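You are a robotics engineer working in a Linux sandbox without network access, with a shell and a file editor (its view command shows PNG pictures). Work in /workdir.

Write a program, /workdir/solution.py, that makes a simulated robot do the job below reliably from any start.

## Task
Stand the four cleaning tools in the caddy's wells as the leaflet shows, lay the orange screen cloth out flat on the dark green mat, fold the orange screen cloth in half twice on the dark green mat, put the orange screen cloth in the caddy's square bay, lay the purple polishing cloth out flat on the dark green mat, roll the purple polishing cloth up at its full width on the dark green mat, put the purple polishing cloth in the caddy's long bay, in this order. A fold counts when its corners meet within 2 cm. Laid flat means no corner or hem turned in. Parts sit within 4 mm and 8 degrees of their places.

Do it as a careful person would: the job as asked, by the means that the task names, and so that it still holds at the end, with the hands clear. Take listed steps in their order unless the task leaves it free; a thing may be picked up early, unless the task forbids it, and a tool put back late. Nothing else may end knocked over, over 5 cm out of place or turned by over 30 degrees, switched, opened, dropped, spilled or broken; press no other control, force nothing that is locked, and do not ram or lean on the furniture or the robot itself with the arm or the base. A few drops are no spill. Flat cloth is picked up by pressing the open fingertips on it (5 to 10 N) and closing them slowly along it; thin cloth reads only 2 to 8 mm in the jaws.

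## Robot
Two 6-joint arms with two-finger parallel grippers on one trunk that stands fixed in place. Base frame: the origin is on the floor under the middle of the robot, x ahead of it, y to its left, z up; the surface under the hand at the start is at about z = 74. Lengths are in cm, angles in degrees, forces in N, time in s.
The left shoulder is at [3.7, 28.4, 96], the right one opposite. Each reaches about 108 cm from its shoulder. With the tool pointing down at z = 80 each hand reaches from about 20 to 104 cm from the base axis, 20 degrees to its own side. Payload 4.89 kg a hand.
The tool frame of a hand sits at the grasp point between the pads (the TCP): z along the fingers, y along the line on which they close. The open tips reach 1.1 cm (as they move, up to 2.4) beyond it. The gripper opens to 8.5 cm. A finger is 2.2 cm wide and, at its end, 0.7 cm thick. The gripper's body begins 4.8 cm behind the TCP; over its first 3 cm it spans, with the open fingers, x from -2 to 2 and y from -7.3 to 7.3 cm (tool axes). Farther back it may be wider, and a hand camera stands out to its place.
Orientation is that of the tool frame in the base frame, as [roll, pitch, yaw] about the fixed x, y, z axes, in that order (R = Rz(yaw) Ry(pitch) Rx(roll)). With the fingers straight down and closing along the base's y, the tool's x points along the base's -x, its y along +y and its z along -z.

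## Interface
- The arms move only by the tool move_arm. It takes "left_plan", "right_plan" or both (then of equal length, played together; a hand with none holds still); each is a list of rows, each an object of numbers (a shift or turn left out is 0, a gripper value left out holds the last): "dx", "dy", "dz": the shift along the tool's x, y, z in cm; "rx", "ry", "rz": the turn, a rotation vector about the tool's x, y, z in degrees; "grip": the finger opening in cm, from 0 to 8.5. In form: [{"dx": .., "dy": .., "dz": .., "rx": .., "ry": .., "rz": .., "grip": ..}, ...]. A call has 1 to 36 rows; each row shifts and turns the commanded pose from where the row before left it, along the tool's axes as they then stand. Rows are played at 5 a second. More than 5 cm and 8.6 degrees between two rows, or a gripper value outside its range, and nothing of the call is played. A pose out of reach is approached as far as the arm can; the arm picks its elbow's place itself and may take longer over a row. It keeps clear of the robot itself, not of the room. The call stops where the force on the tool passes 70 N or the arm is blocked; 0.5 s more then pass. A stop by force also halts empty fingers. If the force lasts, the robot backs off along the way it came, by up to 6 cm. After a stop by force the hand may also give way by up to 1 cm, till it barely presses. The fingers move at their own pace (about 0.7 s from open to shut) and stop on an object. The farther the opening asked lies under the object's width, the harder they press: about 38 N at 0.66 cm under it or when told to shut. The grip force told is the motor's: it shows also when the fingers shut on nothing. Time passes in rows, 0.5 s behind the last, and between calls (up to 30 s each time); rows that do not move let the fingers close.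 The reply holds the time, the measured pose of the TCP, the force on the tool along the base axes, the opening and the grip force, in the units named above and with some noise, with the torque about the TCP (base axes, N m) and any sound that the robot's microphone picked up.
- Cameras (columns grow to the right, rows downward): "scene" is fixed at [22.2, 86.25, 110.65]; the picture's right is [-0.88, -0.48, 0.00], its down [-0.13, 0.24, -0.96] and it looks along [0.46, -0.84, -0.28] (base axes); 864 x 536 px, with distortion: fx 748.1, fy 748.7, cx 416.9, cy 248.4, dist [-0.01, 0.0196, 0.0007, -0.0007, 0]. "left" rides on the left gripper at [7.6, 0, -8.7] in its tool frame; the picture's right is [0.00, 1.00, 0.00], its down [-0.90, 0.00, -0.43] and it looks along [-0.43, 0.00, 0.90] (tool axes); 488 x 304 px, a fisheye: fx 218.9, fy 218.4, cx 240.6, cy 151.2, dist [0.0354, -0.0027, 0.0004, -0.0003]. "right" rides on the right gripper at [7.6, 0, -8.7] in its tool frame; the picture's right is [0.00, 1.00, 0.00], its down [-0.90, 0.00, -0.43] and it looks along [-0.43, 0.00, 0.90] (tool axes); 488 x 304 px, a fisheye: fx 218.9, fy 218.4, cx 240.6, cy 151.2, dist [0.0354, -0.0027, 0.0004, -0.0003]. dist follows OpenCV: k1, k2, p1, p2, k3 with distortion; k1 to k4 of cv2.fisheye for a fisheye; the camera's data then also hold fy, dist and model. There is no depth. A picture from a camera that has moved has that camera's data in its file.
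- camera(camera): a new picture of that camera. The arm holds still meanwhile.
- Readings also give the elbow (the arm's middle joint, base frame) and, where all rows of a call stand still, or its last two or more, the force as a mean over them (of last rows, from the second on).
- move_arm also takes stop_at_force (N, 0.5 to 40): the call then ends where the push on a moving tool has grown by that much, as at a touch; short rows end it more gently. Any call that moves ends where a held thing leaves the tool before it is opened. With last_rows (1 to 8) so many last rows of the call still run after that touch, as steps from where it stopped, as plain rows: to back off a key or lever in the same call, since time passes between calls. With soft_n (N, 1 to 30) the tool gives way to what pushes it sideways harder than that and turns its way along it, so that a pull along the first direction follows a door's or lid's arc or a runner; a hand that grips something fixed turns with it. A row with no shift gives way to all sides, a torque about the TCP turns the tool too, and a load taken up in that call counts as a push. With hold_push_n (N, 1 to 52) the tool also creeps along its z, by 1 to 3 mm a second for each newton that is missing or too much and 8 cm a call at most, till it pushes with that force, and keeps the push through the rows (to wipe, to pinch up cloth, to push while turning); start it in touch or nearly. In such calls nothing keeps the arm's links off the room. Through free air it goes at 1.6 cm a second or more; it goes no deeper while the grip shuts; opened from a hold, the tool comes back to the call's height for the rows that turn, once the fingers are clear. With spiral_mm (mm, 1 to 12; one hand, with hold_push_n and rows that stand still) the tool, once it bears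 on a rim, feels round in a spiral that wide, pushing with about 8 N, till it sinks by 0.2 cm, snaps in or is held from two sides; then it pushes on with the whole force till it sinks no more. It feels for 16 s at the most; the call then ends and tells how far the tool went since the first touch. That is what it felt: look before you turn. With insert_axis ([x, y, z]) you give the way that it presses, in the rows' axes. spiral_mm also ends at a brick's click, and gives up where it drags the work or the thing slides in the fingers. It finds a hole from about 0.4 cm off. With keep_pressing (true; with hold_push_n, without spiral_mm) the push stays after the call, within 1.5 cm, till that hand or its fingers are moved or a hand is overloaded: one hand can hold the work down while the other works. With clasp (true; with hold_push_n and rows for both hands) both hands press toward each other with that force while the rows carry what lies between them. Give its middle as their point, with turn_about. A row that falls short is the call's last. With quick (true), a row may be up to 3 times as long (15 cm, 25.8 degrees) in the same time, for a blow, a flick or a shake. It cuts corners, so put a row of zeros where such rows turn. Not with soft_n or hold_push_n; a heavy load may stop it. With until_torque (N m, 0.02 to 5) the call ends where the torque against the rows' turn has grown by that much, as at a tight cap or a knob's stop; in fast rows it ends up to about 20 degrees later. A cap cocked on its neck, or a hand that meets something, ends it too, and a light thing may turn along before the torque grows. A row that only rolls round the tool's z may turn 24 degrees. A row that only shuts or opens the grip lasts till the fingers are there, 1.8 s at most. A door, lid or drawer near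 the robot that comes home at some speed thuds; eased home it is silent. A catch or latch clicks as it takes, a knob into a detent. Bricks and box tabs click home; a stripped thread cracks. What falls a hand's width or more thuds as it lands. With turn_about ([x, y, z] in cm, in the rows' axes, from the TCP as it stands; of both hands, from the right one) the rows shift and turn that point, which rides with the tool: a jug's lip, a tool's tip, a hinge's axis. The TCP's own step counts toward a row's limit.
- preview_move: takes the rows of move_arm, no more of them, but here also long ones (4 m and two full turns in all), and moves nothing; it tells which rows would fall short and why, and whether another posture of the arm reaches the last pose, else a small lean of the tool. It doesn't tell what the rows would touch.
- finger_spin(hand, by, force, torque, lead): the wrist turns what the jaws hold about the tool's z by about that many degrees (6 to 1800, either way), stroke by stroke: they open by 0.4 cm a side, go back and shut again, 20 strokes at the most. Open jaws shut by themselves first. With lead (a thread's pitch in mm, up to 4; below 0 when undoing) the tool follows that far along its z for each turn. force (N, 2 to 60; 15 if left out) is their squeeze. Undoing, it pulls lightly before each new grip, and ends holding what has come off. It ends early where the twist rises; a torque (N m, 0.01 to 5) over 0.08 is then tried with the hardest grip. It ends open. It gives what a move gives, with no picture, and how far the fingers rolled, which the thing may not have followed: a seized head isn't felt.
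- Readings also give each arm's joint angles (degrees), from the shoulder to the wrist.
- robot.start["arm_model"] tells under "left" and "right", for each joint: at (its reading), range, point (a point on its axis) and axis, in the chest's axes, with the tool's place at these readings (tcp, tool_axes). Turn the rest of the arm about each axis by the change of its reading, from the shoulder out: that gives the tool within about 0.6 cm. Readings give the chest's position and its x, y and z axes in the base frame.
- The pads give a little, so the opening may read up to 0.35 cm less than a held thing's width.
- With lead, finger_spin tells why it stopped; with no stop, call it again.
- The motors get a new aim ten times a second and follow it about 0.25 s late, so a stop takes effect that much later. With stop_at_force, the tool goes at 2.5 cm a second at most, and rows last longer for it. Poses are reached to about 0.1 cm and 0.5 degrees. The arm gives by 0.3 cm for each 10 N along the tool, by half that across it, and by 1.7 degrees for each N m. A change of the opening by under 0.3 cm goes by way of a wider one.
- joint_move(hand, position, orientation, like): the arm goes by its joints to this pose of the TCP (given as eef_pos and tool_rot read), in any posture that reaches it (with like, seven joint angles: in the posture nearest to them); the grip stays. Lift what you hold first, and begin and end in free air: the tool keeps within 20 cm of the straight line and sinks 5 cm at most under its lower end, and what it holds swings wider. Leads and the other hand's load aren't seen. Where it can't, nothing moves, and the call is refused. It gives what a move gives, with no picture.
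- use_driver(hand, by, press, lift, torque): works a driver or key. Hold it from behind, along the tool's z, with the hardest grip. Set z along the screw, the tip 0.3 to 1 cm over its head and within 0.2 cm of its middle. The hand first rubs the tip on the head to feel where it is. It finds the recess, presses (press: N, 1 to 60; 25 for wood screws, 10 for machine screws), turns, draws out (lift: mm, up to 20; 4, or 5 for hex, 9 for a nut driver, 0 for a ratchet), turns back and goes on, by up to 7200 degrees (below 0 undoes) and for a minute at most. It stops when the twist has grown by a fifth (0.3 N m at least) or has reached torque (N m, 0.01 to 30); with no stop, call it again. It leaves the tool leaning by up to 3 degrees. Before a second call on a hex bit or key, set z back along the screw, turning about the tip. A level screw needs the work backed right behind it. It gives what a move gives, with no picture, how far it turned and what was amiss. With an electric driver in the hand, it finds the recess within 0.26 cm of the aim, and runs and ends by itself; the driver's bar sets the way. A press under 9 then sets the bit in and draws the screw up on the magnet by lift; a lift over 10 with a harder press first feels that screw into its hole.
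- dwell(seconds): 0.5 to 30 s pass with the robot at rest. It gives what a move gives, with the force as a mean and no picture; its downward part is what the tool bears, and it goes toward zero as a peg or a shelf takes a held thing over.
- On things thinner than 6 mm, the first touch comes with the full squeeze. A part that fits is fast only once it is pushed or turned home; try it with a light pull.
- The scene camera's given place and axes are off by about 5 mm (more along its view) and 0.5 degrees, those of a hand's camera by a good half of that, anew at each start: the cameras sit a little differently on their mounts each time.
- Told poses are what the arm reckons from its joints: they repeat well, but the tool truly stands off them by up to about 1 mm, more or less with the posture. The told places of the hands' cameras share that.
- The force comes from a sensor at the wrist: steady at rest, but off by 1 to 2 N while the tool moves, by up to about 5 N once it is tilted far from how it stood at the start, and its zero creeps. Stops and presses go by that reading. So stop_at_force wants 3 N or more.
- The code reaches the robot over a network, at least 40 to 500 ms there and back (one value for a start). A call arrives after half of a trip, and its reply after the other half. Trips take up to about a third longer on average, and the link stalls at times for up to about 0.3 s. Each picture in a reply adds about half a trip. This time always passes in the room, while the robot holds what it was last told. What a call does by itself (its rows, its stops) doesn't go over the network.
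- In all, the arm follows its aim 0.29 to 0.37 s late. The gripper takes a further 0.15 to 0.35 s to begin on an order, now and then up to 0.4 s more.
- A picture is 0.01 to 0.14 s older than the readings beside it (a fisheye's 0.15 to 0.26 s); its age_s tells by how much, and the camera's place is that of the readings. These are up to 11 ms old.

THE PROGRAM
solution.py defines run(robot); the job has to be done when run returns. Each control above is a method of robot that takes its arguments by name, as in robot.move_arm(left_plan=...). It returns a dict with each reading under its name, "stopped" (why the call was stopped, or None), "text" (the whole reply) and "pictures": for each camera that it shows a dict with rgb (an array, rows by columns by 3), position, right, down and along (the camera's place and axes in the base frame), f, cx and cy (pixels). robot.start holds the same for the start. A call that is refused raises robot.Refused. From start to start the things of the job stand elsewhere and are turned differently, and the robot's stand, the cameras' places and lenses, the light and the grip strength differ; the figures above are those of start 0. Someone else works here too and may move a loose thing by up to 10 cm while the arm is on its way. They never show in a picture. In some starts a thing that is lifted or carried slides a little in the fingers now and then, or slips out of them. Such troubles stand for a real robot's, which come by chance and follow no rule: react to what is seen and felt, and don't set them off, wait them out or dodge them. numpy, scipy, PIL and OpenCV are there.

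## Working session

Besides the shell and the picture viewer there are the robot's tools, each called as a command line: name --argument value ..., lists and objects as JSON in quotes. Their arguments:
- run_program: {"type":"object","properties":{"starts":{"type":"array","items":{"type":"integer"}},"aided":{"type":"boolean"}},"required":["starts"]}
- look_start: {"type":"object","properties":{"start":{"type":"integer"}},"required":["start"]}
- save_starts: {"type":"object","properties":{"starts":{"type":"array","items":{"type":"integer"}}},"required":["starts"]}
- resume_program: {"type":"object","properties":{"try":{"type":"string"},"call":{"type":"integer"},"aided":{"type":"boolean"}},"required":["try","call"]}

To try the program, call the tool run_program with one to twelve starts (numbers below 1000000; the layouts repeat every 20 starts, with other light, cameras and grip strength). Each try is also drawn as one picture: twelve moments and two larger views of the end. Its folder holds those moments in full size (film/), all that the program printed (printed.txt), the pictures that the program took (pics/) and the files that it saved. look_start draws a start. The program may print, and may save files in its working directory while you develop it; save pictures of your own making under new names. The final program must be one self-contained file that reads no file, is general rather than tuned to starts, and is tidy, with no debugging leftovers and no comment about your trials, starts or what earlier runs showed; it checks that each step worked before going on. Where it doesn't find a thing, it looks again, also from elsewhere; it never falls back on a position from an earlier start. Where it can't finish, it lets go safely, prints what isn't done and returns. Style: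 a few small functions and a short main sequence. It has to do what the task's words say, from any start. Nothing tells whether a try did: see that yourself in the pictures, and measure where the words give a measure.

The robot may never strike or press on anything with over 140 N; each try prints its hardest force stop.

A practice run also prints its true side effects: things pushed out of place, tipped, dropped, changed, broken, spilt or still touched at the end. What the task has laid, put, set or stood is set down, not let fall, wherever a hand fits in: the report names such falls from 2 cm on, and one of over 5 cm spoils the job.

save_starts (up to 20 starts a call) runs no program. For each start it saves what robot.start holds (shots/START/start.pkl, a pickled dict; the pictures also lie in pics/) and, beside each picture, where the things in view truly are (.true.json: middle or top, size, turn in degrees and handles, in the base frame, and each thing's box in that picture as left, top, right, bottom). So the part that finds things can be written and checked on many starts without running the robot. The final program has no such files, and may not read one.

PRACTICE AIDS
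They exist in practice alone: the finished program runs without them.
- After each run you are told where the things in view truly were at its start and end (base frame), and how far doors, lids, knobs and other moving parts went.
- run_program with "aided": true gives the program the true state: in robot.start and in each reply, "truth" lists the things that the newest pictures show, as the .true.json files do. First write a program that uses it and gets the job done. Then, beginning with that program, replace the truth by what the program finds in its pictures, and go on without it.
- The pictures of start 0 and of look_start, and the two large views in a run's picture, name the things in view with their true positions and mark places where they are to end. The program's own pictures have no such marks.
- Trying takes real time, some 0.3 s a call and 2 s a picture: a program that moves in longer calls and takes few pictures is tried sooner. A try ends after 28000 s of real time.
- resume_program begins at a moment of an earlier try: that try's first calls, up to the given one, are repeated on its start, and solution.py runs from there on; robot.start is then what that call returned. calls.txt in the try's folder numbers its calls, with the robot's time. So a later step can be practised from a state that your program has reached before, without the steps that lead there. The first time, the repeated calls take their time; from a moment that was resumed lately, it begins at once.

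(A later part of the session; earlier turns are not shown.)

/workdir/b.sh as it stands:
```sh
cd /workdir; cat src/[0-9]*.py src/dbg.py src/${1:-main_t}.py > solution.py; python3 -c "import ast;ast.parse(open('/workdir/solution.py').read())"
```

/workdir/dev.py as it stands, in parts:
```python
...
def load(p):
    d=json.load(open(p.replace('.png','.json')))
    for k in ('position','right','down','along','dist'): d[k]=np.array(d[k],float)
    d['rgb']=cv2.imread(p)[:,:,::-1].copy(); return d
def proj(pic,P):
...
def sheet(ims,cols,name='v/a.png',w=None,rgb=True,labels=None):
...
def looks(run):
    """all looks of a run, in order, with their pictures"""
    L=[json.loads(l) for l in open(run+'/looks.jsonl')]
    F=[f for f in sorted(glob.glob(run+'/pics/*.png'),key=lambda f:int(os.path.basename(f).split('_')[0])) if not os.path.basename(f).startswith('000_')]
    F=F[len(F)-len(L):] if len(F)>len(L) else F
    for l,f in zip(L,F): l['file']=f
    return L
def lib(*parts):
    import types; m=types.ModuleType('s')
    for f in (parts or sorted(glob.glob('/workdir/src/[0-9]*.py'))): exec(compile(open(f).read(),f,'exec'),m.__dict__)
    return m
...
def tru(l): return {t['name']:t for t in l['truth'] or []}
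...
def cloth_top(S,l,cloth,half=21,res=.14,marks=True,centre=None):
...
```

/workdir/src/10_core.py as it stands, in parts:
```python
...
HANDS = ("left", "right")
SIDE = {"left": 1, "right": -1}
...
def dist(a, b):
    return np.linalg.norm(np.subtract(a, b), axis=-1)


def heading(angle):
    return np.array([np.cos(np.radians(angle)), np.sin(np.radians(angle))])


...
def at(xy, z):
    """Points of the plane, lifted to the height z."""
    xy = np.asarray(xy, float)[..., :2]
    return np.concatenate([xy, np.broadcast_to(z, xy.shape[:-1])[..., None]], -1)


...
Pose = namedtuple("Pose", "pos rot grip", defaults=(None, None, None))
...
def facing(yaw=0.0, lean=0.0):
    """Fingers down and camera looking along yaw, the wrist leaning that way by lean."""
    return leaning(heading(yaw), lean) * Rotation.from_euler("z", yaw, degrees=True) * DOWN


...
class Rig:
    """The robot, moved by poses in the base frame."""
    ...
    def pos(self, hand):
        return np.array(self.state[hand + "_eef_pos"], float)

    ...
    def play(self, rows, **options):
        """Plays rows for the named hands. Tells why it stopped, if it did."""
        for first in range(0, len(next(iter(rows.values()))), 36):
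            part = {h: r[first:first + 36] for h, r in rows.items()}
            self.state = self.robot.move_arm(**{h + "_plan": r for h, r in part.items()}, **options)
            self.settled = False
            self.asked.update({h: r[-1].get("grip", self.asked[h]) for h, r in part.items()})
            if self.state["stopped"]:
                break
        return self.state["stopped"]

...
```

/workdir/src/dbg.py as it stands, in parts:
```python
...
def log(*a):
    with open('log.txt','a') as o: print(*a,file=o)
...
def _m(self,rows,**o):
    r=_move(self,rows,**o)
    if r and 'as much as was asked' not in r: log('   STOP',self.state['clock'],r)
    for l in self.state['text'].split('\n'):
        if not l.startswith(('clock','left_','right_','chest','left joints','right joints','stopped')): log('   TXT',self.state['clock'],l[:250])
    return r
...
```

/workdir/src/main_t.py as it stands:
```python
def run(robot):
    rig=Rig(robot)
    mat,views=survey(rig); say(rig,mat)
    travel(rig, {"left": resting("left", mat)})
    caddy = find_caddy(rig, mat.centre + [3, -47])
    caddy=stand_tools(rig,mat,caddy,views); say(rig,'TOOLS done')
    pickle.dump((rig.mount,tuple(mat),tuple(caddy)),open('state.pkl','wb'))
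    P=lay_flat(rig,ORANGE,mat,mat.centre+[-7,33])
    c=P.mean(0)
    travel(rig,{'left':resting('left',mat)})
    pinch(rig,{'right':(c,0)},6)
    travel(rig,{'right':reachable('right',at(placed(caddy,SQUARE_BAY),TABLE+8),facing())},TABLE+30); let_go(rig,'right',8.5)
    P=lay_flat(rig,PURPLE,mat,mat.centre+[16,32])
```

```bash
cd /workdir && python3 - <<'E'
s=open('src/10_core.py').read()
s=s.replace('''            self.asked.update({h: r[-1].get("grip", self.asked[h]) for h, r in part.items()})
''','''            self.asked.update({h: row["grip"] for h in part for row in part[h] if "grip" in row})
''')
open('src/10_core.py','w').write(s)
s=open('src/dbg.py').read()
s=s.replace("'right joints','stopped')","'right joints','stopped','stops so far')")
open('src/dbg.py','w').write(s)
s=open('src/main_t.py').read()
s=s.replace("    c=P.mean(0)\n","    c=P.mean(0)\n    if dist(c,mat.centre)>15: return\n")
open('src/main_t.py','w').write(s)
E
sh b.sh
```

```text
(no output)
```

run_program --starts '[0,4,8,10]' --aided true

```text
start 0: the program ran to its end; ended at 453 s after 212 calls; force stops 0; side effects: none; picture: runs/008_start0/film.png
truly, at the start (base frame, cm): cleaning caddy middle [68.2, -45.0, 75.7], turned 48.0 degrees; swab tube middle [59.6, -15.4, 78.2], turned -163.0 degrees; screen cleaner bottle middle [75.0, 1.6, 80.2], turned -169.0 degrees; keyboard brush middle [66.7, -21.4, 80.0], turned -119.0 degrees; air blower middle [75.6, -7.4, 80.3], turned 142.0 degrees; orange screen cloth middle [55.5, 38.3, 75.9], its own corners [[58.2, 39.1, 74.1], [61.3, 30.7, 74.1], [55.3, 28.0, 77.8], [46.9, 48.0, 74.2]], 31% lying open; dark green mat top [64.8, 2.0, 74.0], turned -90.0 degrees; caddy's square bay top [70.1, -52.5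, 74.4], turned 48.0 degrees; purple polishing cloth middle [86.5, 33.8, 75.8], its own corners [[82.1, 31.4, 74.1], [86.7, 22.9, 74.1], [93.9, 29.3, 74.3], [84.5, 34.3, 78.7]], 28% lying open
truly, at the end (base frame, cm): cleaning caddy middle [67.8, -45.1, 75.7], turned 48.0 degrees; swab tube middle [59.6, -46.1, 78.6], turned -163.0 degrees; screen cleaner bottle middle [51.8, -44.1, 80.6], turned -167.0 degrees; keyboard brush middle [65.0, -39.9, 80.4], turned -118.0 degrees; air blower middle [57.6, -38.6, 80.7], turned 132.0 degrees; orange screen cloth middle [69.2, -53.9, 76.2], its own corners [[69.9, -51.3, 76.8], [70.9, -50.2, 74.9], [65.3, -50.8, 75.2], [66.8, -55.6, 74.5]], 20% lying open; dark green mat top [64.8, 2.0, 74.0], turned -90.0 degrees; caddy's square bay top [69.7, -52.5, 74.4], turned 48.0 degrees; purple polishing cloth middle [61.3, -2.1, 75.2], its own corners [[57.3, -14.6, 76.6], [61.2, -2.5, 74.1], [61.1, 16.2, 75.1], [60.6, 9.5, 74.7]], 40% lying open; caddy's long bay top [73.7, -38.6, 74.4], turned 48.0 degrees; leaflet middle [100.1, -10.9, 87.3], turned -90.0 degrees

start 4: the program ran to its end; ended at 480 s after 217 calls; force stops 0; side effects: none; picture: runs/008_start4/film.png
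truly, at the start (base frame, cm): cleaning caddy middle [78.3, -47.0, 75.7], turned 3.0 degrees; swab tube middle [59.9, -19.0, 78.2], turned -124.0 degrees; screen cleaner bottle middle [65.7, -10.1, 80.2], turned -139.0 degrees; keyboard brush middle [60.9, -28.4, 80.0], turned -51.0 degrees; air blower middle [78.0, -5.3, 80.3], turned -49.0 degrees; orange screen cloth middle [64.0, 30.2, 76.1], its own corners [[66.3, 29.8, 74.1], [65.4, 21.4, 74.1], [64.4, 19.7, 74.1], [57.3, 38.8, 74.1]], 26% lying open; dark green mat top [69.8, -3.0, 74.0], turned -90.0 degrees; caddy's square bay top [74.5, -53.6, 74.4], turned 3.0 degrees; purple polishing cloth middle [85.0, 31.0, 75.8], its own corners [[81.0, 29.3, 74.1], [84.3, 19.6, 74.1], [89.9, 25.6, 76.0], [88.1, 40.0, 74.1]], 29% lying open; caddy's long bay top [87.1, -46.5, 74.4], turned 3.0 degrees
truly, at the end (base frame, cm): cleaning caddy middle [78.3, -47.0, 75.7], turned 3.0 degrees; swab tube middle [71.9, -41.9, 78.6], turned -123.0 degrees; screen cleaner bottle middle [67.6, -35.2, 80.6], turned -138.0 degrees; keyboard brush middle [79.9, -41.5, 80.4], turned -52.0 degrees; air blower middle [75.6, -35.3, 80.7], turned -50.0 degrees; orange screen cloth middle [74.9, -54.2, 77.3], its own corners [[68.0, -58.7, 74.6], [75.5, -51.9, 74.5], [67.6, -50.0, 74.5], [68.1, -56.8, 75.1]], 18% lying open; dark green mat top [69.8, -3.0, 74.0], turned -90.0 degrees; caddy's square bay top [74.5, -53.6, 74.4], turned 3.0 degrees; purple polishing cloth middle [70.1, -2.8, 74.8], its own corners [[72.3, 15.2, 74.1], [62.4, 8.7, 74.1], [78.6, -17.8, 74.1], [56.7, -13.3, 74.1]], 51% lying open; caddy's long bay top [87.1, -46.5, 74.4], turned 3.0 degrees; leaflet middle [104.6, -20.3, 87.3], turned -87.0 degrees

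start 8: the program ran to its end; ended at 565 s after 243 calls; force stops 0; side effects: none; picture: runs/008_start8/film.png
truly, at the start (base frame, cm): cleaning caddy middle [62.7, -36.7, 75.7], turned -172.0 degrees; swab tube middle [76.2, -16.3, 78.2], turned -56.0 degrees; screen cleaner bottle middle [64.4, 6.5, 80.2], turned 0.0 degrees; keyboard brush middle [62.3, -14.1, 80.0], turned -79.0 degrees; air blower middle [47.6, -10.6, 80.3], turned -88.0 degrees; orange screen cloth middle [55.4, 34.0, 76.3], its own corners [[57.3, 34.7, 74.1], [61.0, 27.7, 74.1], [52.3, 24.3, 74.1], [53.4, 41.4, 74.1]], 22% lying open; dark green mat top [59.8, 7.0, 74.0], turned -90.0 degrees; caddy's square bay top [66.0, -29.8, 74.4], turned -172.0 degrees; purple polishing cloth middle [78.5, 41.3, 75.8], its own corners [[74.4, 37.8, 74.1], [80.7, 29.9, 74.3], [85.7, 36.6, 74.3], [78.2, 52.3, 74.1]], 31% lying open; caddy's long bay top [54.0, -37.9, 74.4], turned -172.0 degrees; leaflet middle [93.1, -23.1, 87.3], turned -81.0 degrees
truly, at the end (base frame, cm): cleaning caddy middle [62.5, -36.6, 75.7], turned -173.0 degrees; swab tube middle [69.3, -41.1, 78.6], turned -57.0 degrees; screen cleaner bottle middle [74.0, -47.5, 80.6], turned -1.0 degrees; keyboard brush middle [61.2, -42.2, 80.4], turned -83.0 degrees; air blower middle [66.1, -48.0, 80.7], turned -79.0 degrees; orange screen cloth middle [67.6, -29.8, 77.0], its own corners [[60.4, -25.1, 74.5], [66.0, -32.9, 76.3], [63.8, -25.7, 74.8], [67.3, -25.7, 74.7]], 18% lying open; dark green mat top [59.8, 7.0, 74.0], turned -90.0 degrees; caddy's square bay top [65.9, -29.7, 74.4], turned -173.0 degrees; purple polishing cloth middle [59.8, 7.6, 74.7], its own corners [[53.5, -6.5,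 75.0], [68.5, -8.6, 74.1], [47.3, 16.1, 74.5], [69.5, 23.2, 74.1]], 55% lying open; caddy's long bay top [53.8, -37.7, 74.4], turned -173.0 degrees

start 10: the program ran to its end; ended at 467 s after 237 calls; force stops 0; side effects: none; picture: runs/008_start10/film.png
truly, at the start (base frame, cm): cleaning caddy middle [77.5, -52.0, 75.7], turned 75.0 degrees; swab tube middle [74.0, -17.6, 78.2], turned 89.0 degrees; screen cleaner bottle middle [67.9, -13.0, 80.2], turned -8.0 degrees; keyboard brush middle [74.0, -29.0, 80.0], turned -90.0 degrees; air blower middle [83.9, -13.8, 80.3], turned 35.0 degrees; orange screen cloth middle [63.6, 32.0, 76.2], its own corners [[64.7, 33.2, 74.1], [67.5, 25.5, 74.1], [67.2, 22.1, 77.2], [54.8, 38.3, 74.1]], 24% lying open; dark green mat top [69.8, -3.0, 74.0], turned -90.0 degrees; caddy's square bay top [82.6, -57.7, 74.4], turned 75.0 degrees; purple polishing cloth middle [84.3, 31.5, 75.6], its own corners [[77.8, 29.9, 74.1], [80.9, 20.4, 76.2], [88.5, 22.2, 74.3], [94.4, 39.7, 74.1]], 36% lying open; caddy's long bay top [79.8, -43.6, 74.4], turned 75.0 degrees
truly, at the end (base frame, cm): cleaning caddy middle [77.5, -52.0, 75.7], turned 75.0 degrees; swab tube middle [70.6, -56.5, 78.6], turned 89.0 degrees; screen cleaner bottle middle [62.9, -58.5, 80.6], turned -8.0 degrees; keyboard brush middle [72.7, -48.7, 80.4], turned -89.0 degrees; air blower middle [65.5, -50.9, 80.7], turned 45.0 degrees; orange screen cloth middle [81.5, -58.5, 76.6], its own corners [[75.5, -52.3, 74.9], [85.8, -52.9, 74.5], [86.7, -58.9, 75.6], [81.4, -55.9, 74.9]], 21% lying open; dark green mat top [69.8, -3.0, 74.0], turned -90.0 degrees; caddy's square bay top [82.6, -57.7, 74.4], turned 75.0 degrees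; purple polishing cloth middle [70.9, -0.7, 74.5], its own corners [[83.5, 16.1, 74.1], [62.7, 9.6, 75.0], [60.7, -13.0, 75.0], [74.0, -11.6, 74.6]], 76% lying open; caddy's long bay top [79.8, -43.6, 74.4], turned 75.0 degrees
```

```bash
cd /workdir; for d in runs/008*; do echo $d; sed -n '/TOOLS done/,$p' $d/log.txt | grep -E "orange|purple|STOP|TXT|taut"| cut -c1-190 | head -20; done
```

```text
runs/008_start0
[210s/193 p36] orange [7.15, 12.08, 11.18, 6.98] 7.93 0.36 [14.26, 18.05] TRUE sides [14.4  9.   7.5 22. ] z [0.1 0.1 3.8 0.2] top 5.6 open 0.31
[236s/241 p37] orange [6.11, 3.95, 5.39, 12.79] 7.92 0.48 [13.93, 26.13] TRUE sides [22.5  8.  12.1 19.8] z [0.1 2.9 0.1 1.2] top 2.9 open 0.41
[261s/280 p38] orange [5.21, 5.99, 5.68, 18.27] 8.72 0.55 [15.75, 30.32] TRUE sides [24.1 10.9 14.  23.5] z [0.8 1.1 0.1 0.2] top 3.0 open 0.48
   TXT 264.7 right hand out of reach, approached as far as the arm can: row 11 (row 11: the arm would meet the other arm; short by 1.2 cm and 1.0 degrees)
   TXT 265.7 left hand out of reach, approached as far as the arm can: row 1 (row 1: the arm would meet the other arm; short by 3.0 cm and 1.0 degrees)
   TXT 265.7 right hand out of reach, approached as far as the arm can: row 1 (row 1: the arm would meet the other arm; short by 4.0 cm and 1.0 degrees)
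   STOP 267.1 stopped in row 3 (left hand): the arm was blocked (hand on the other arm); the commanded pose is now the measured one
[282s/294 p39] orange [5.3, 5.94, 5.53, 18.6] 8.64 0.55 [15.77, 30.01] TRUE sides [24.1 10.9 14.  23.5] z [0.8 1.1 0.1 0.2] top 3.0 open 0.48
   TXT 285.2 right hand out of reach, approached as far as the arm can: row 11 (row 11: the arm would meet the other arm; short by 1.2 cm and 1.0 degrees)
   TXT 286.3 left hand out of reach, approached as far as the arm can: row 1 (row 1: the arm would meet the other arm; short by 3.1 cm and 1.0 degrees)
   TXT 286.3 right hand out of reach, approached as far as the arm can: row 1 (row 1: the arm would meet the other arm; short by 3.7 cm and 1.0 degrees)
   STOP 287.7 stopped in row 3 (left hand): the arm was blocked (hand on the other arm); the commanded pose is now the measured one
[335s/366 p41] purple [8.33, 9.36, 6.71, 7.61] 6.85 0.41 [13.83, 17.14] TRUE sides [ 5.9  9.7  9.6 11.5] z [0.1 0.1 0.3 4.7] top 5.1 open 0.28
[362s/415 p42] purple [10.24, 6.48, 6.57, 4.53] 6.36 0.49 [10.3, 31.04] TRUE sides [20.2  2.9 26.8  9.8] z [0.9 3.4 1.6 1.4] top 4.3 open 0.34
[392s/483 p43] purple [3.19, 9.33, 10.79, 6.7] 6.72 0.58 [10.97, 35.7] TRUE sides [15.2  7.2 33.5 23.1] z [0.1 1.9 0.8 0.5] top 2.8 open 0.4
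[425s/559 p44] purple [1.83, 6.45, 2.42, 5.27] 4.7 0.66 [15.79, 27.47] TRUE sides [24.5  4.7 20.7 16.6] z [0.3 0.1 0.9 2.5] top 3.3 open 0.45
runs/008_start10
[183s/165 p36] orange [7.11, 13.15, 9.54, 7.17] 9.54 0.28 [14.3, 15.27] TRUE sides [11.1  8.2  4.6 20.6] z [0.1 0.1 3.2 0.1] top 5.9 open 0.24
[207s/207 p37] orange [12.4, 12.37, 7.12, 7.25] 6.73 0.52 [12.06, 31.14] TRUE sides [17.9 12.1 22.5 17.5] z [0.4 1.7 1.9 0.1] top 4.0 open 0.46
[234s/257 p38] orange [5.11, 13.69, 5.87, 4.95] 9.86 0.41 [13.99, 24.44] TRUE sides [24.  25.2  7.1  5.2] z [0.3 0.1 0.3 0.3] top 3.7 open 0.37
[258s/306 p39] orange [5.25, 9.99, 5.42, 7.97] 7.77 0.44 [15.66, 20.69] TRUE sides [17.   9.8 14.   3.4] z [0.1 0.1 1.1 1.2] top 4.6 open 0.38
   STOP 262.6 stopped in row 1 (left hand): the arm was blocked (hand on the other arm); the commanded pose is now the measured one
[309s/393 p41] purple [8.26, 5.66, 9.25, 7.12] 6.62 0.49 [15.61, 21.21] TRUE sides [19.3 10.2  8.  18.5] z [0.1 2.2 0.3 0.1] top 5.9 open 0.36
[343s/462 p42] purple [4.14, 11.4, 3.8, 5.59] 6.6 0.54 [10.55, 33.88] TRUE sides [30.2  3.4 15.3 19. ] z [1.7 0.1 0.2 1.1] top 2.8 open 0.38
[360s/507 p42] taut 16.61 16.09 [(-2.9, 0.27), (3.4, 0.24)]
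[379s/555 p46] purple [5.0, 6.16, 3.42, 3.91] 4.1 0.72 [16.0, 27.94] TRUE sides [18.2  3.5 17.5 12.5] z [0.7 0.1 0.4 0.1] top 2.8 open 0.49
[400s/616 p46] taut 18.44 19.42 [(-1.1, 0.24), (1.0, 0.33)]
[419s/658 p50] purple [7.13, 3.21, 1.84, 4.95] 5.45 0.73 [18.9, 26.13] TRUE sides [16.9  0.4 26.7 16.2] z [0.9 0.8 0.5 0.2] top 2.8 open 0.51
[440s/709 p50] taut 23.06 24.43 [(-1.6, 0.27), (2.0, 0.24)]
runs/008_start4
[201s/175 p36] orange [8.32, 9.13, 11.03, 10.14] 7.84 0.3 [11.61, 18.48] TRUE sides [12.7  8.4  2.  20.4] z [0.1 0.1 0.1 0.1] top 5.5 open 0.26
[232s/229 p37] orange [5.67, 6.9, 6.14, 9.77] 7.07 0.46 [13.14, 26.38] TRUE sides [ 5.9 25.7  2.2 24.6] z [0.1 1.4 1.4 0.1] top 4.1 open 0.4
[268s/290 p38] orange [4.56, 7.51, 6.19, 9.54] 7.84 0.49 [13.5, 25.17] TRUE sides [ 4.7 22.8 11.3 15.2] z [3.3 0.1 0.2 0.2] top 3.8 open 0.42
[293s/337 p39] orange [6.11, 9.22, 5.15, 9.52] 8.08 0.47 [15.02, 22.87] TRUE sides [ 4.5 21.7  9.6 14.4] z [3.1 0.1 0.1 0.1] top 3.8 open 0.4
   STOP 311.2 stopped in row 3 (left hand): the held thing left the tool; the commanded pose is now the measured one
[349s/437 p41] purple [8.0, 7.25, 6.55, 9.93] 6.96 0.4 [12.71, 20.15] TRUE sides [12.8 10.2  8.4 14.6] z [0.1 0.1 2.  0.1] top 5.2 open 0.29
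[383s/518 p42] purple [5.37, 5.52, 4.13, 3.6] 6.9 0.6 [10.76, 33.81] TRUE sides [29.6  4.7 33.1 11. ] z [0.7 0.5 0.2 0.3] top 3.8 open 0.42
[410s/561 p43] purple [5.32, 5.26, 4.19, 3.31] 6.9 0.59 [10.95, 33.27] TRUE sides [29.6  5.2 33.  10.5] z [0.6 0.4 0.1 0.3] top 3.7 open 0.42
[432s/614 p43] taut 19.57 25.9 [(-0.2, 0.55), (0.3, 0.25)]
[452s/659 p47] purple [5.4, 2.33, 2.44, 2.28] 5.39 0.74 [14.1, 31.17] TRUE sides [32.2 11.8 30.9 23.1] z [0.1 0.1 0.1 0.1] top 3.1 open 0.51
runs/008_start8
[242s/223 p36] orange [11.66, 8.39, 10.33, 9.44] 8.22 0.24 [10.45, 15.74] TRUE sides [ 7.8  7.9  9.3 17.1] z [0.1 0.1 0.1 0.1] top 5.8 open 0.22
[271s/263 p37] orange [8.46, 17.07, 7.75, 9.89] 9.13 0.42 [11.2, 32.2] TRUE sides [16.9 13.6 25.1 19.2] z [1.7 0.1 1.6 0.2] top 3.8 open 0.37
[292s/310 p37] taut 19.07 19.18 [(-6.9, 0.23), (6.8, 0.36)]
[314s/360 p41] orange [1.89, 2.32, 3.57, 0.8] 2.59 0.85 [22.72, 23.49] TRUE sides [18.5 14.5 22.4 23.8] z [0.1 0.1 0.1 0.1] top 1.8 open 0.74
   STOP 332.0 stopped in row 7 (left hand): the held thing left the tool; the commanded pose is now the measured one
[340s/404 p42] orange [10.66, 9.87, 6.45, 8.34] 7.86 0.37 [19.21, 13.85] TRUE sides [ 3.7 18.5 18.6  6.7] z [0.1 0.1 0.1 0.4] top 5.4 open 0.31
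[404s/524 p44] purple [6.89, 8.94, 8.27, 6.94] 7.39 0.41 [15.22, 18.04] TRUE sides [15.  10.1  8.4 17.4] z [0.1 0.3 0.3 0.1] top 5.2 open 0.31
[431s/579 p45] purple [6.07, 4.56, 3.91, 6.0] 5.09 0.64 [12.47, 31.8] TRUE sides [29.5  9.5 30.8  3.6] z [0.1 0.1 0.1 0.1] top 3.2 open 0.45
[448s/619 p45] taut 13.37 12.82 [(-5.2, 0.27), (5.5, 0.21)]
[470s/664 p49] purple [5.78, 4.38, 5.02, 10.13] 7.23 0.49 [13.17, 22.87] TRUE sides [26.2  3.6 20.6  7.3] z [0.6 0.5 0.2 0.1] top 4.1 open 0.35
[495s/728 p49] taut 16.04 26.03 [(0.4, 0.23), (0.7, 0.23)]
[517s/781 p53] purple [5.18, 3.22, 2.3, 8.85] 7.06 0.66 [15.61, 29.6] TRUE sides [33.4 18.5 27.7 22.3] z [0.4 2.8 0.1 0.2] top 3.6 open 0.47
[542s/834 p53] taut 14.4 26.04 [(-0.5, 0.23), (0.4, 0.23)]
```

```bash
cd /workdir && cat > seq.py <<'E'
import sys
from dev import *
S=lib()
# seq.py prefix cloth(O/P) [w]: rows of find_cloth views
pre,which=sys.argv[1],sys.argv[2]; w=int(sys.argv[3]) if len(sys.argv)>3 else 260
c=S.ORANGE if which=='O' else S.PURPLE
rows=[]
for run in sorted(glob.glob(f'runs/{pre}*')):
    L=[l for l in looks(run) if 'find_cloth' in l['by'] and l.get('cloth',c.name)==c.name]
    if 'cloth' not in (L[0] if L else {}):
        L=L[:5] if which=='O' else L[-5:]
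    rows.append([(cloth_top(S,l,c),f"{run.split('start')[1]}:{l['n']} {l['clock']:.0f}s") for l in L])
n=min(max(map(len,rows)),int(sys.argv[4]) if len(sys.argv)>4 else 99); ims=[];lab=[]
for r in rows:
    r=r+[(np.zeros((300,300,3),np.uint8),'')]*(-len(r)%n)
    ims+=[x[0] for x in r]; lab+=[x[1] for x in r]
sheet(ims,n,w=w,labels=lab)
E
python3 seq.py 008 O; cp v/a.png v/b.png; python3 seq.py 008 P
```

```text
(no output)
```

View /workdir/v/b.png

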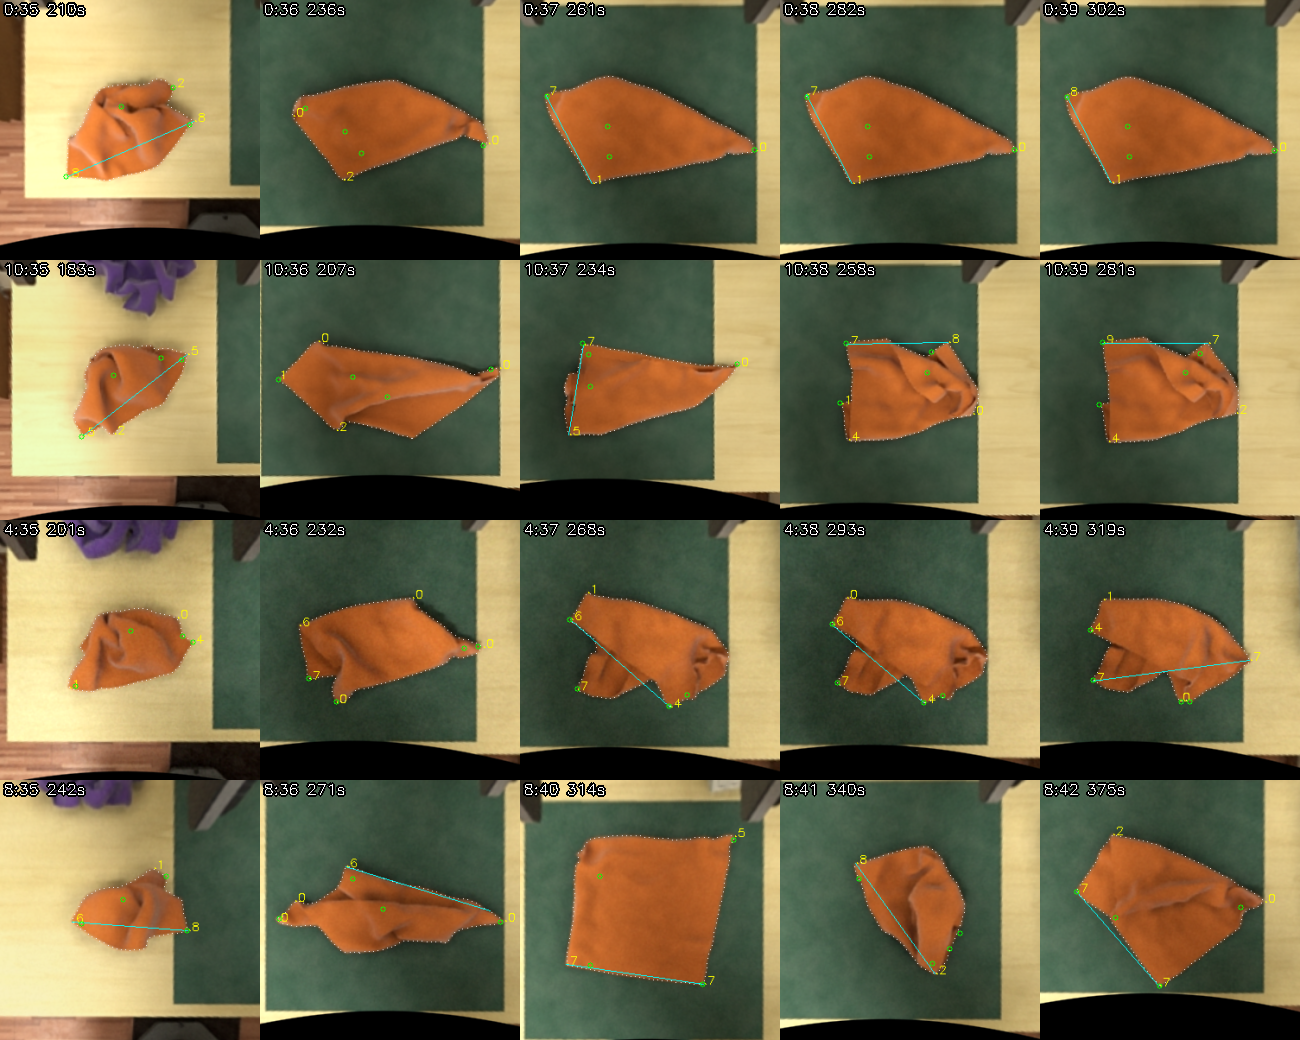

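View /workdir/v/a.png

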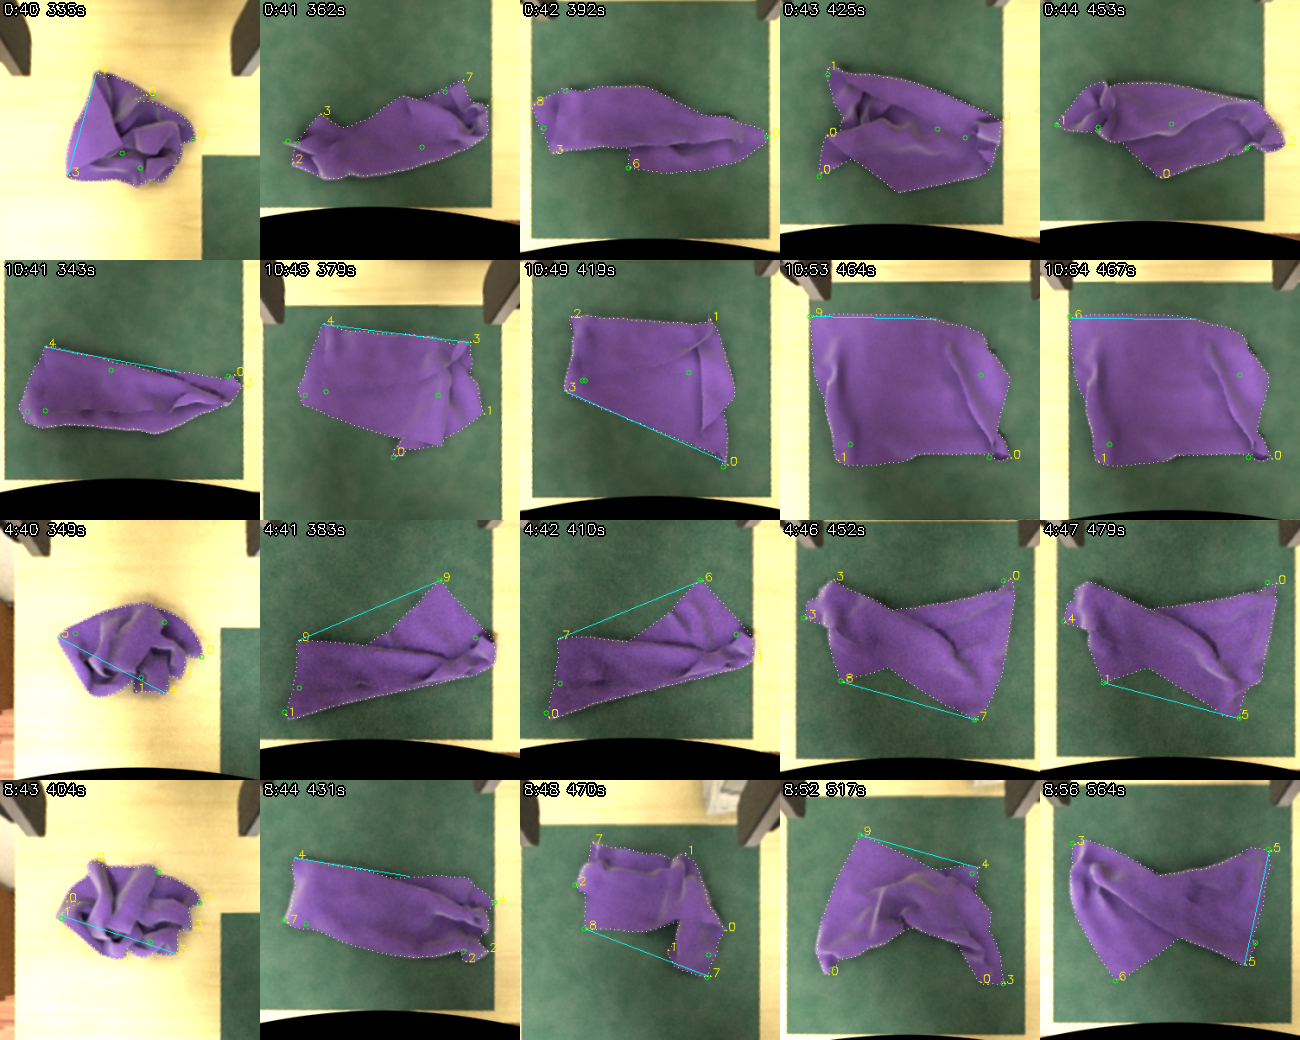

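```bash
cd /workdir && which gcc cc clang tcc; cat > t1.py <<'E'
from dev import *
S=lib()
ims=[];lab=[]
for run in sorted(glob.glob('runs/006*'))+['runs/008_start8','runs/008_start10']:
    for l in looks(run):
        if l['hand']!='scene': continue
        p=load(l['file']); T=tru(l)
        for c in (S.ORANGE,S.PURPLE):
            t=T.get(c.name)
            if t and t['top_z']>90:
                im=np.clip(p['rgb']*1.3,0,255).astype(np.uint8)
                for k in t['own_corners']: cv2.circle(im,tuple(proj(p,k).astype(int).tolist()),4,(0,255,0))
                u=int(proj(p,t['centre'])[0]); u=min(max(u,110),754)
                ims.append(im[0:400,u-110:u+110]); lab.append(run[5:]+f" {l['n']}")
sheet(ims,7,labels=lab)
E
python3 t1.py
```

```text
which: no gcc in (/usr/local/sbin:/usr/local/bin:/usr/sbin:/usr/bin:/sbin:/bin)
which: no cc in (/usr/local/sbin:/usr/local/bin:/usr/sbin:/usr/bin:/sbin:/bin)
which: no clang in (/usr/local/sbin:/usr/local/bin:/usr/sbin:/usr/bin:/sbin:/bin)
which: no tcc in (/usr/local/sbin:/usr/local/bin:/usr/sbin:/usr/bin:/sbin:/bin)
```

View /workdir/v/a.png

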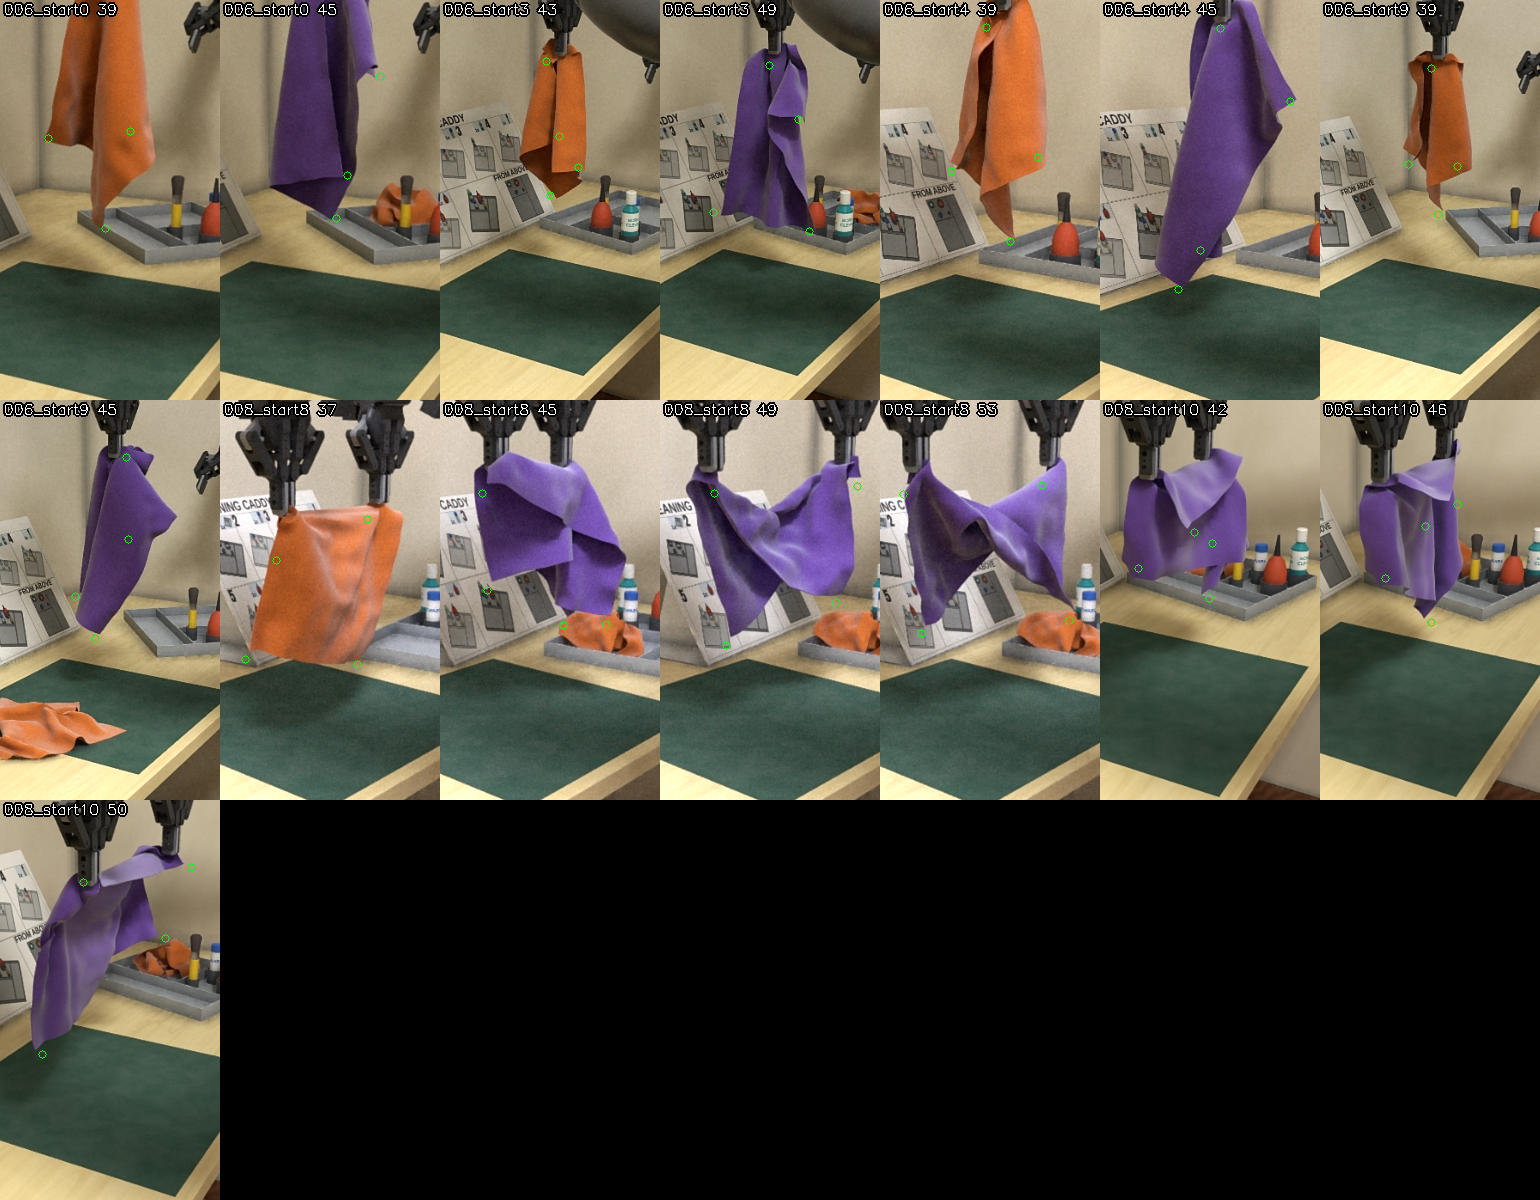

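```bash
cd /workdir && grep -B4 "held thing" runs/008_start8/log.txt runs/008_start4/log.txt | cut -c1-170; cat > src/main_p.py <<'E'
def prow(rig,h,pose):
    b=rig.rot(h).inv()
    return [dict(zip(("dx","dy","dz","rx","ry","rz"),map(float,[*b.apply(pose.pos-rig.pos(h)),*(b*pose.rot).as_rotvec(degrees=True)])))]
def run(robot):
    rig=Rig(robot)
    first=True
    for mid in ((55,0),(70,0),(65,-14),(65,20)):
      for lean in (0,15):
        for span in (12,15,18,22,30):
            out=''
            for yaw in (-110,-90,-60,-30,0,30,60,90,110):
                P={}
                for h in HANDS:
                    rot=facing(yaw,lean*SIDE[h]*np.sin(np.radians(yaw)))
                    P[h]=Pose(at(np.array(mid)+heading(yaw+90)*SIDE[h]*span/2,74.2)-rot.apply([0,0,2.4]),rot)
                r=robot.preview_move(**{h+'_plan':prow(rig,h,P[h]) for h in HANDS})['text']
                if first: log(r); first=False
                out+=' A' if 'other arm' in r else ' j' if 'short' in r and 'joint' in r else ' ?' if 'short by' in r else ' .'
            log(mid,lean,span,out)
E
sh b.sh main_p
```

```text
runs/008_start8/log.txt-[314s/360 p41] orange [1.89, 2.32, 3.57, 0.8] 2.59 0.85 [22.72, 23.49] TRUE sides [18.5 14.5 22.4 23.8] z [0.1 0.1 0.1 0.1] top 1.8 open 0.74
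runs/008_start8/log.txt-[314s/360 p41] edge [[52.55, 19.47], [49.38, -2.67]]
runs/008_start8/log.txt-[321s/367 p41] touch [(76.52, 2.0), (76.48, 1.5)]
runs/008_start8/log.txt-[330s/390 p41] pinched [(76.64, 6.97, 0.71), (76.59, 6.92, 0.71)]
runs/008_start8/log.txt:   STOP 332.0 stopped in row 7 (left hand): the held thing left the tool; the commanded pose is now the measured one
--
runs/008_start4/log.txt-[293s/337 p39] orange [6.11, 9.22, 5.15, 9.52] 8.08 0.47 [15.02, 22.87] TRUE sides [ 4.5 21.7  9.6 14.4] z [3.1 0.1 0.1 0.1] top 3.8 open 0.4
runs/008_start4/log.txt-[293s/337 p39] edge [[69.73, 2.88], [57.12, -12.03]]
runs/008_start4/log.txt-[300s/344 p39] touch [(76.61, 2.9), (76.6, 1.6)]
runs/008_start4/log.txt-[310s/373 p39] pinched [(76.74, 6.97, 0.76), (76.59, 6.68, 0.61)]
runs/008_start4/log.txt:   STOP 311.2 stopped in row 3 (left hand): the held thing left the tool; the commanded pose is now the measured one
```

run_program --starts '[0]' --aided true

```text
start 0: the program ran to its end; ended at 79 s after 360 calls; force stops 0; side effects: none; picture: runs/009_start0/film.png
truly, at the start (base frame, cm): cleaning caddy middle [68.2, -45.0, 75.7], turned 48.0 degrees; swab tube middle [59.6, -15.4, 78.2], turned -163.0 degrees; screen cleaner bottle middle [75.0, 1.6, 80.2], turned -169.0 degrees; keyboard brush middle [66.7, -21.4, 80.0], turned -119.0 degrees; air blower middle [75.6, -7.4, 80.3], turned 142.0 degrees; orange screen cloth middle [55.5, 38.3, 75.9], its own corners [[58.2, 39.1, 74.1], [61.3, 30.7, 74.1], [55.3, 28.0, 77.8], [46.9, 48.0, 74.2]], 31% lying open; dark green mat top [64.8, 2.0, 74.0], turned -90.0 degrees; caddy's square bay top [70.1, -52.5, 74.4], turned 48.0 degrees; purple polishing cloth middle [86.5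, 33.8, 75.8], its own corners [[82.1, 31.4, 74.1], [86.7, 22.9, 74.1], [93.9, 29.3, 74.3], [84.5, 34.3, 78.7]], 28% lying open
truly, at the end (base frame, cm): cleaning caddy middle [68.2, -45.0, 75.7], turned 48.0 degrees; swab tube middle [59.6, -15.4, 78.2], turned -163.0 degrees; screen cleaner bottle middle [75.0, 1.6, 80.2], turned -169.0 degrees; keyboard brush middle [66.7, -21.4, 80.0], turned -119.0 degrees; air blower middle [75.6, -7.4, 80.3], turned 142.0 degrees; orange screen cloth middle [55.5, 38.3, 75.9], its own corners [[58.2, 39.1, 74.1], [61.3, 30.7, 74.1], [55.3, 28.0, 77.8], [46.9, 48.0, 74.2]], 31% lying open; dark green mat top [64.8, 2.0, 74.0], turned -90.0 degrees; caddy's square bay top [70.1, -52.5, 74.4], turned 48.0 degrees; purple polishing cloth middle [86.5, 33.8, 75.8], its own corners [[82.1, 31.4, 74.1], [86.7, 22.9, 74.1], [93.9, 29.3, 74.3], [84.5, 34.3, 78.7]], 28% lying open
```

```bash
cd /workdir && cat runs/009*/log.txt | cut -c1-200
```

```text
left hand would fall short: row 1 (row 1: the arm would meet the other arm; short by 6.2 cm and 20.0 degrees; another posture of the arm reaches the last pose)
right hand would fall short: row 1 (row 1: the arm would meet the other arm; short by 6.2 cm and 20.0 degrees; another posture of the arm reaches the last pose)
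(55, 0) 0 12  A A . . . . . . A
(55, 0) 0 15  A A . . . . . A A
(55, 0) 0 18  A . . . . . . . A
(55, 0) 0 22  . . . . . . . . A
(55, 0) 0 30  . . . . . . . . .
(55, 0) 15 12  . . . . . . . . .
(55, 0) 15 15  . . . . . . . . .
(55, 0) 15 18  . . . . . . . . .
(55, 0) 15 22  . . . . . . . . .
(55, 0) 15 30  . . . . . . . . .
(70, 0) 0 12  A . . . . . . A A
(70, 0) 0 15  A A . . . . . A A
(70, 0) 0 18  A A . . . . . A A
(70, 0) 0 22  A . . . . . . . A
(70, 0) 0 30  . . . . . . . . .
(70, 0) 15 12  . . . . . . . . .
(70, 0) 15 15  . . . . . . . . .
(70, 0) 15 18  . . . . . . . . .
(70, 0) 15 22  . . . . . . . . .
(70, 0) 15 30  . . . . . . . . .
(65, -14) 0 12  . A . . . . A A A
(65, -14) 0 15  A A . . . . . A A
(65, -14) 0 18  A . . . . . . A A
(65, -14) 0 22  . . . . . . . . A
(65, -14) 0 30  j . . . . . . . .
(65, -14) 15 12  . . . . . . . . .
(65, -14) 15 15  . . . . . . . . .
(65, -14) 15 18  . . . . . . . . .
(65, -14) 15 22  . . . . . . . . .
(65, -14) 15 30  j . . . . . . . .
(65, 20) 0 12  A A A . . . . A A
(65, 20) 0 15  A A . . . . . . A
(65, 20) 0 18  A A . . . . . . A
(65, 20) 0 22  A . . . . . . j j
(65, 20) 0 30  . . . . . . . j j
(65, 20) 15 12  . . . . . . . . .
(65, 20) 15 15  . . . . . . . . .
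(65, 20) 15 18  . . . . . . . . .
(65, 20) 15 22  . . . . . . . . j
(65, 20) 15 30  . . . . . . . . j
```

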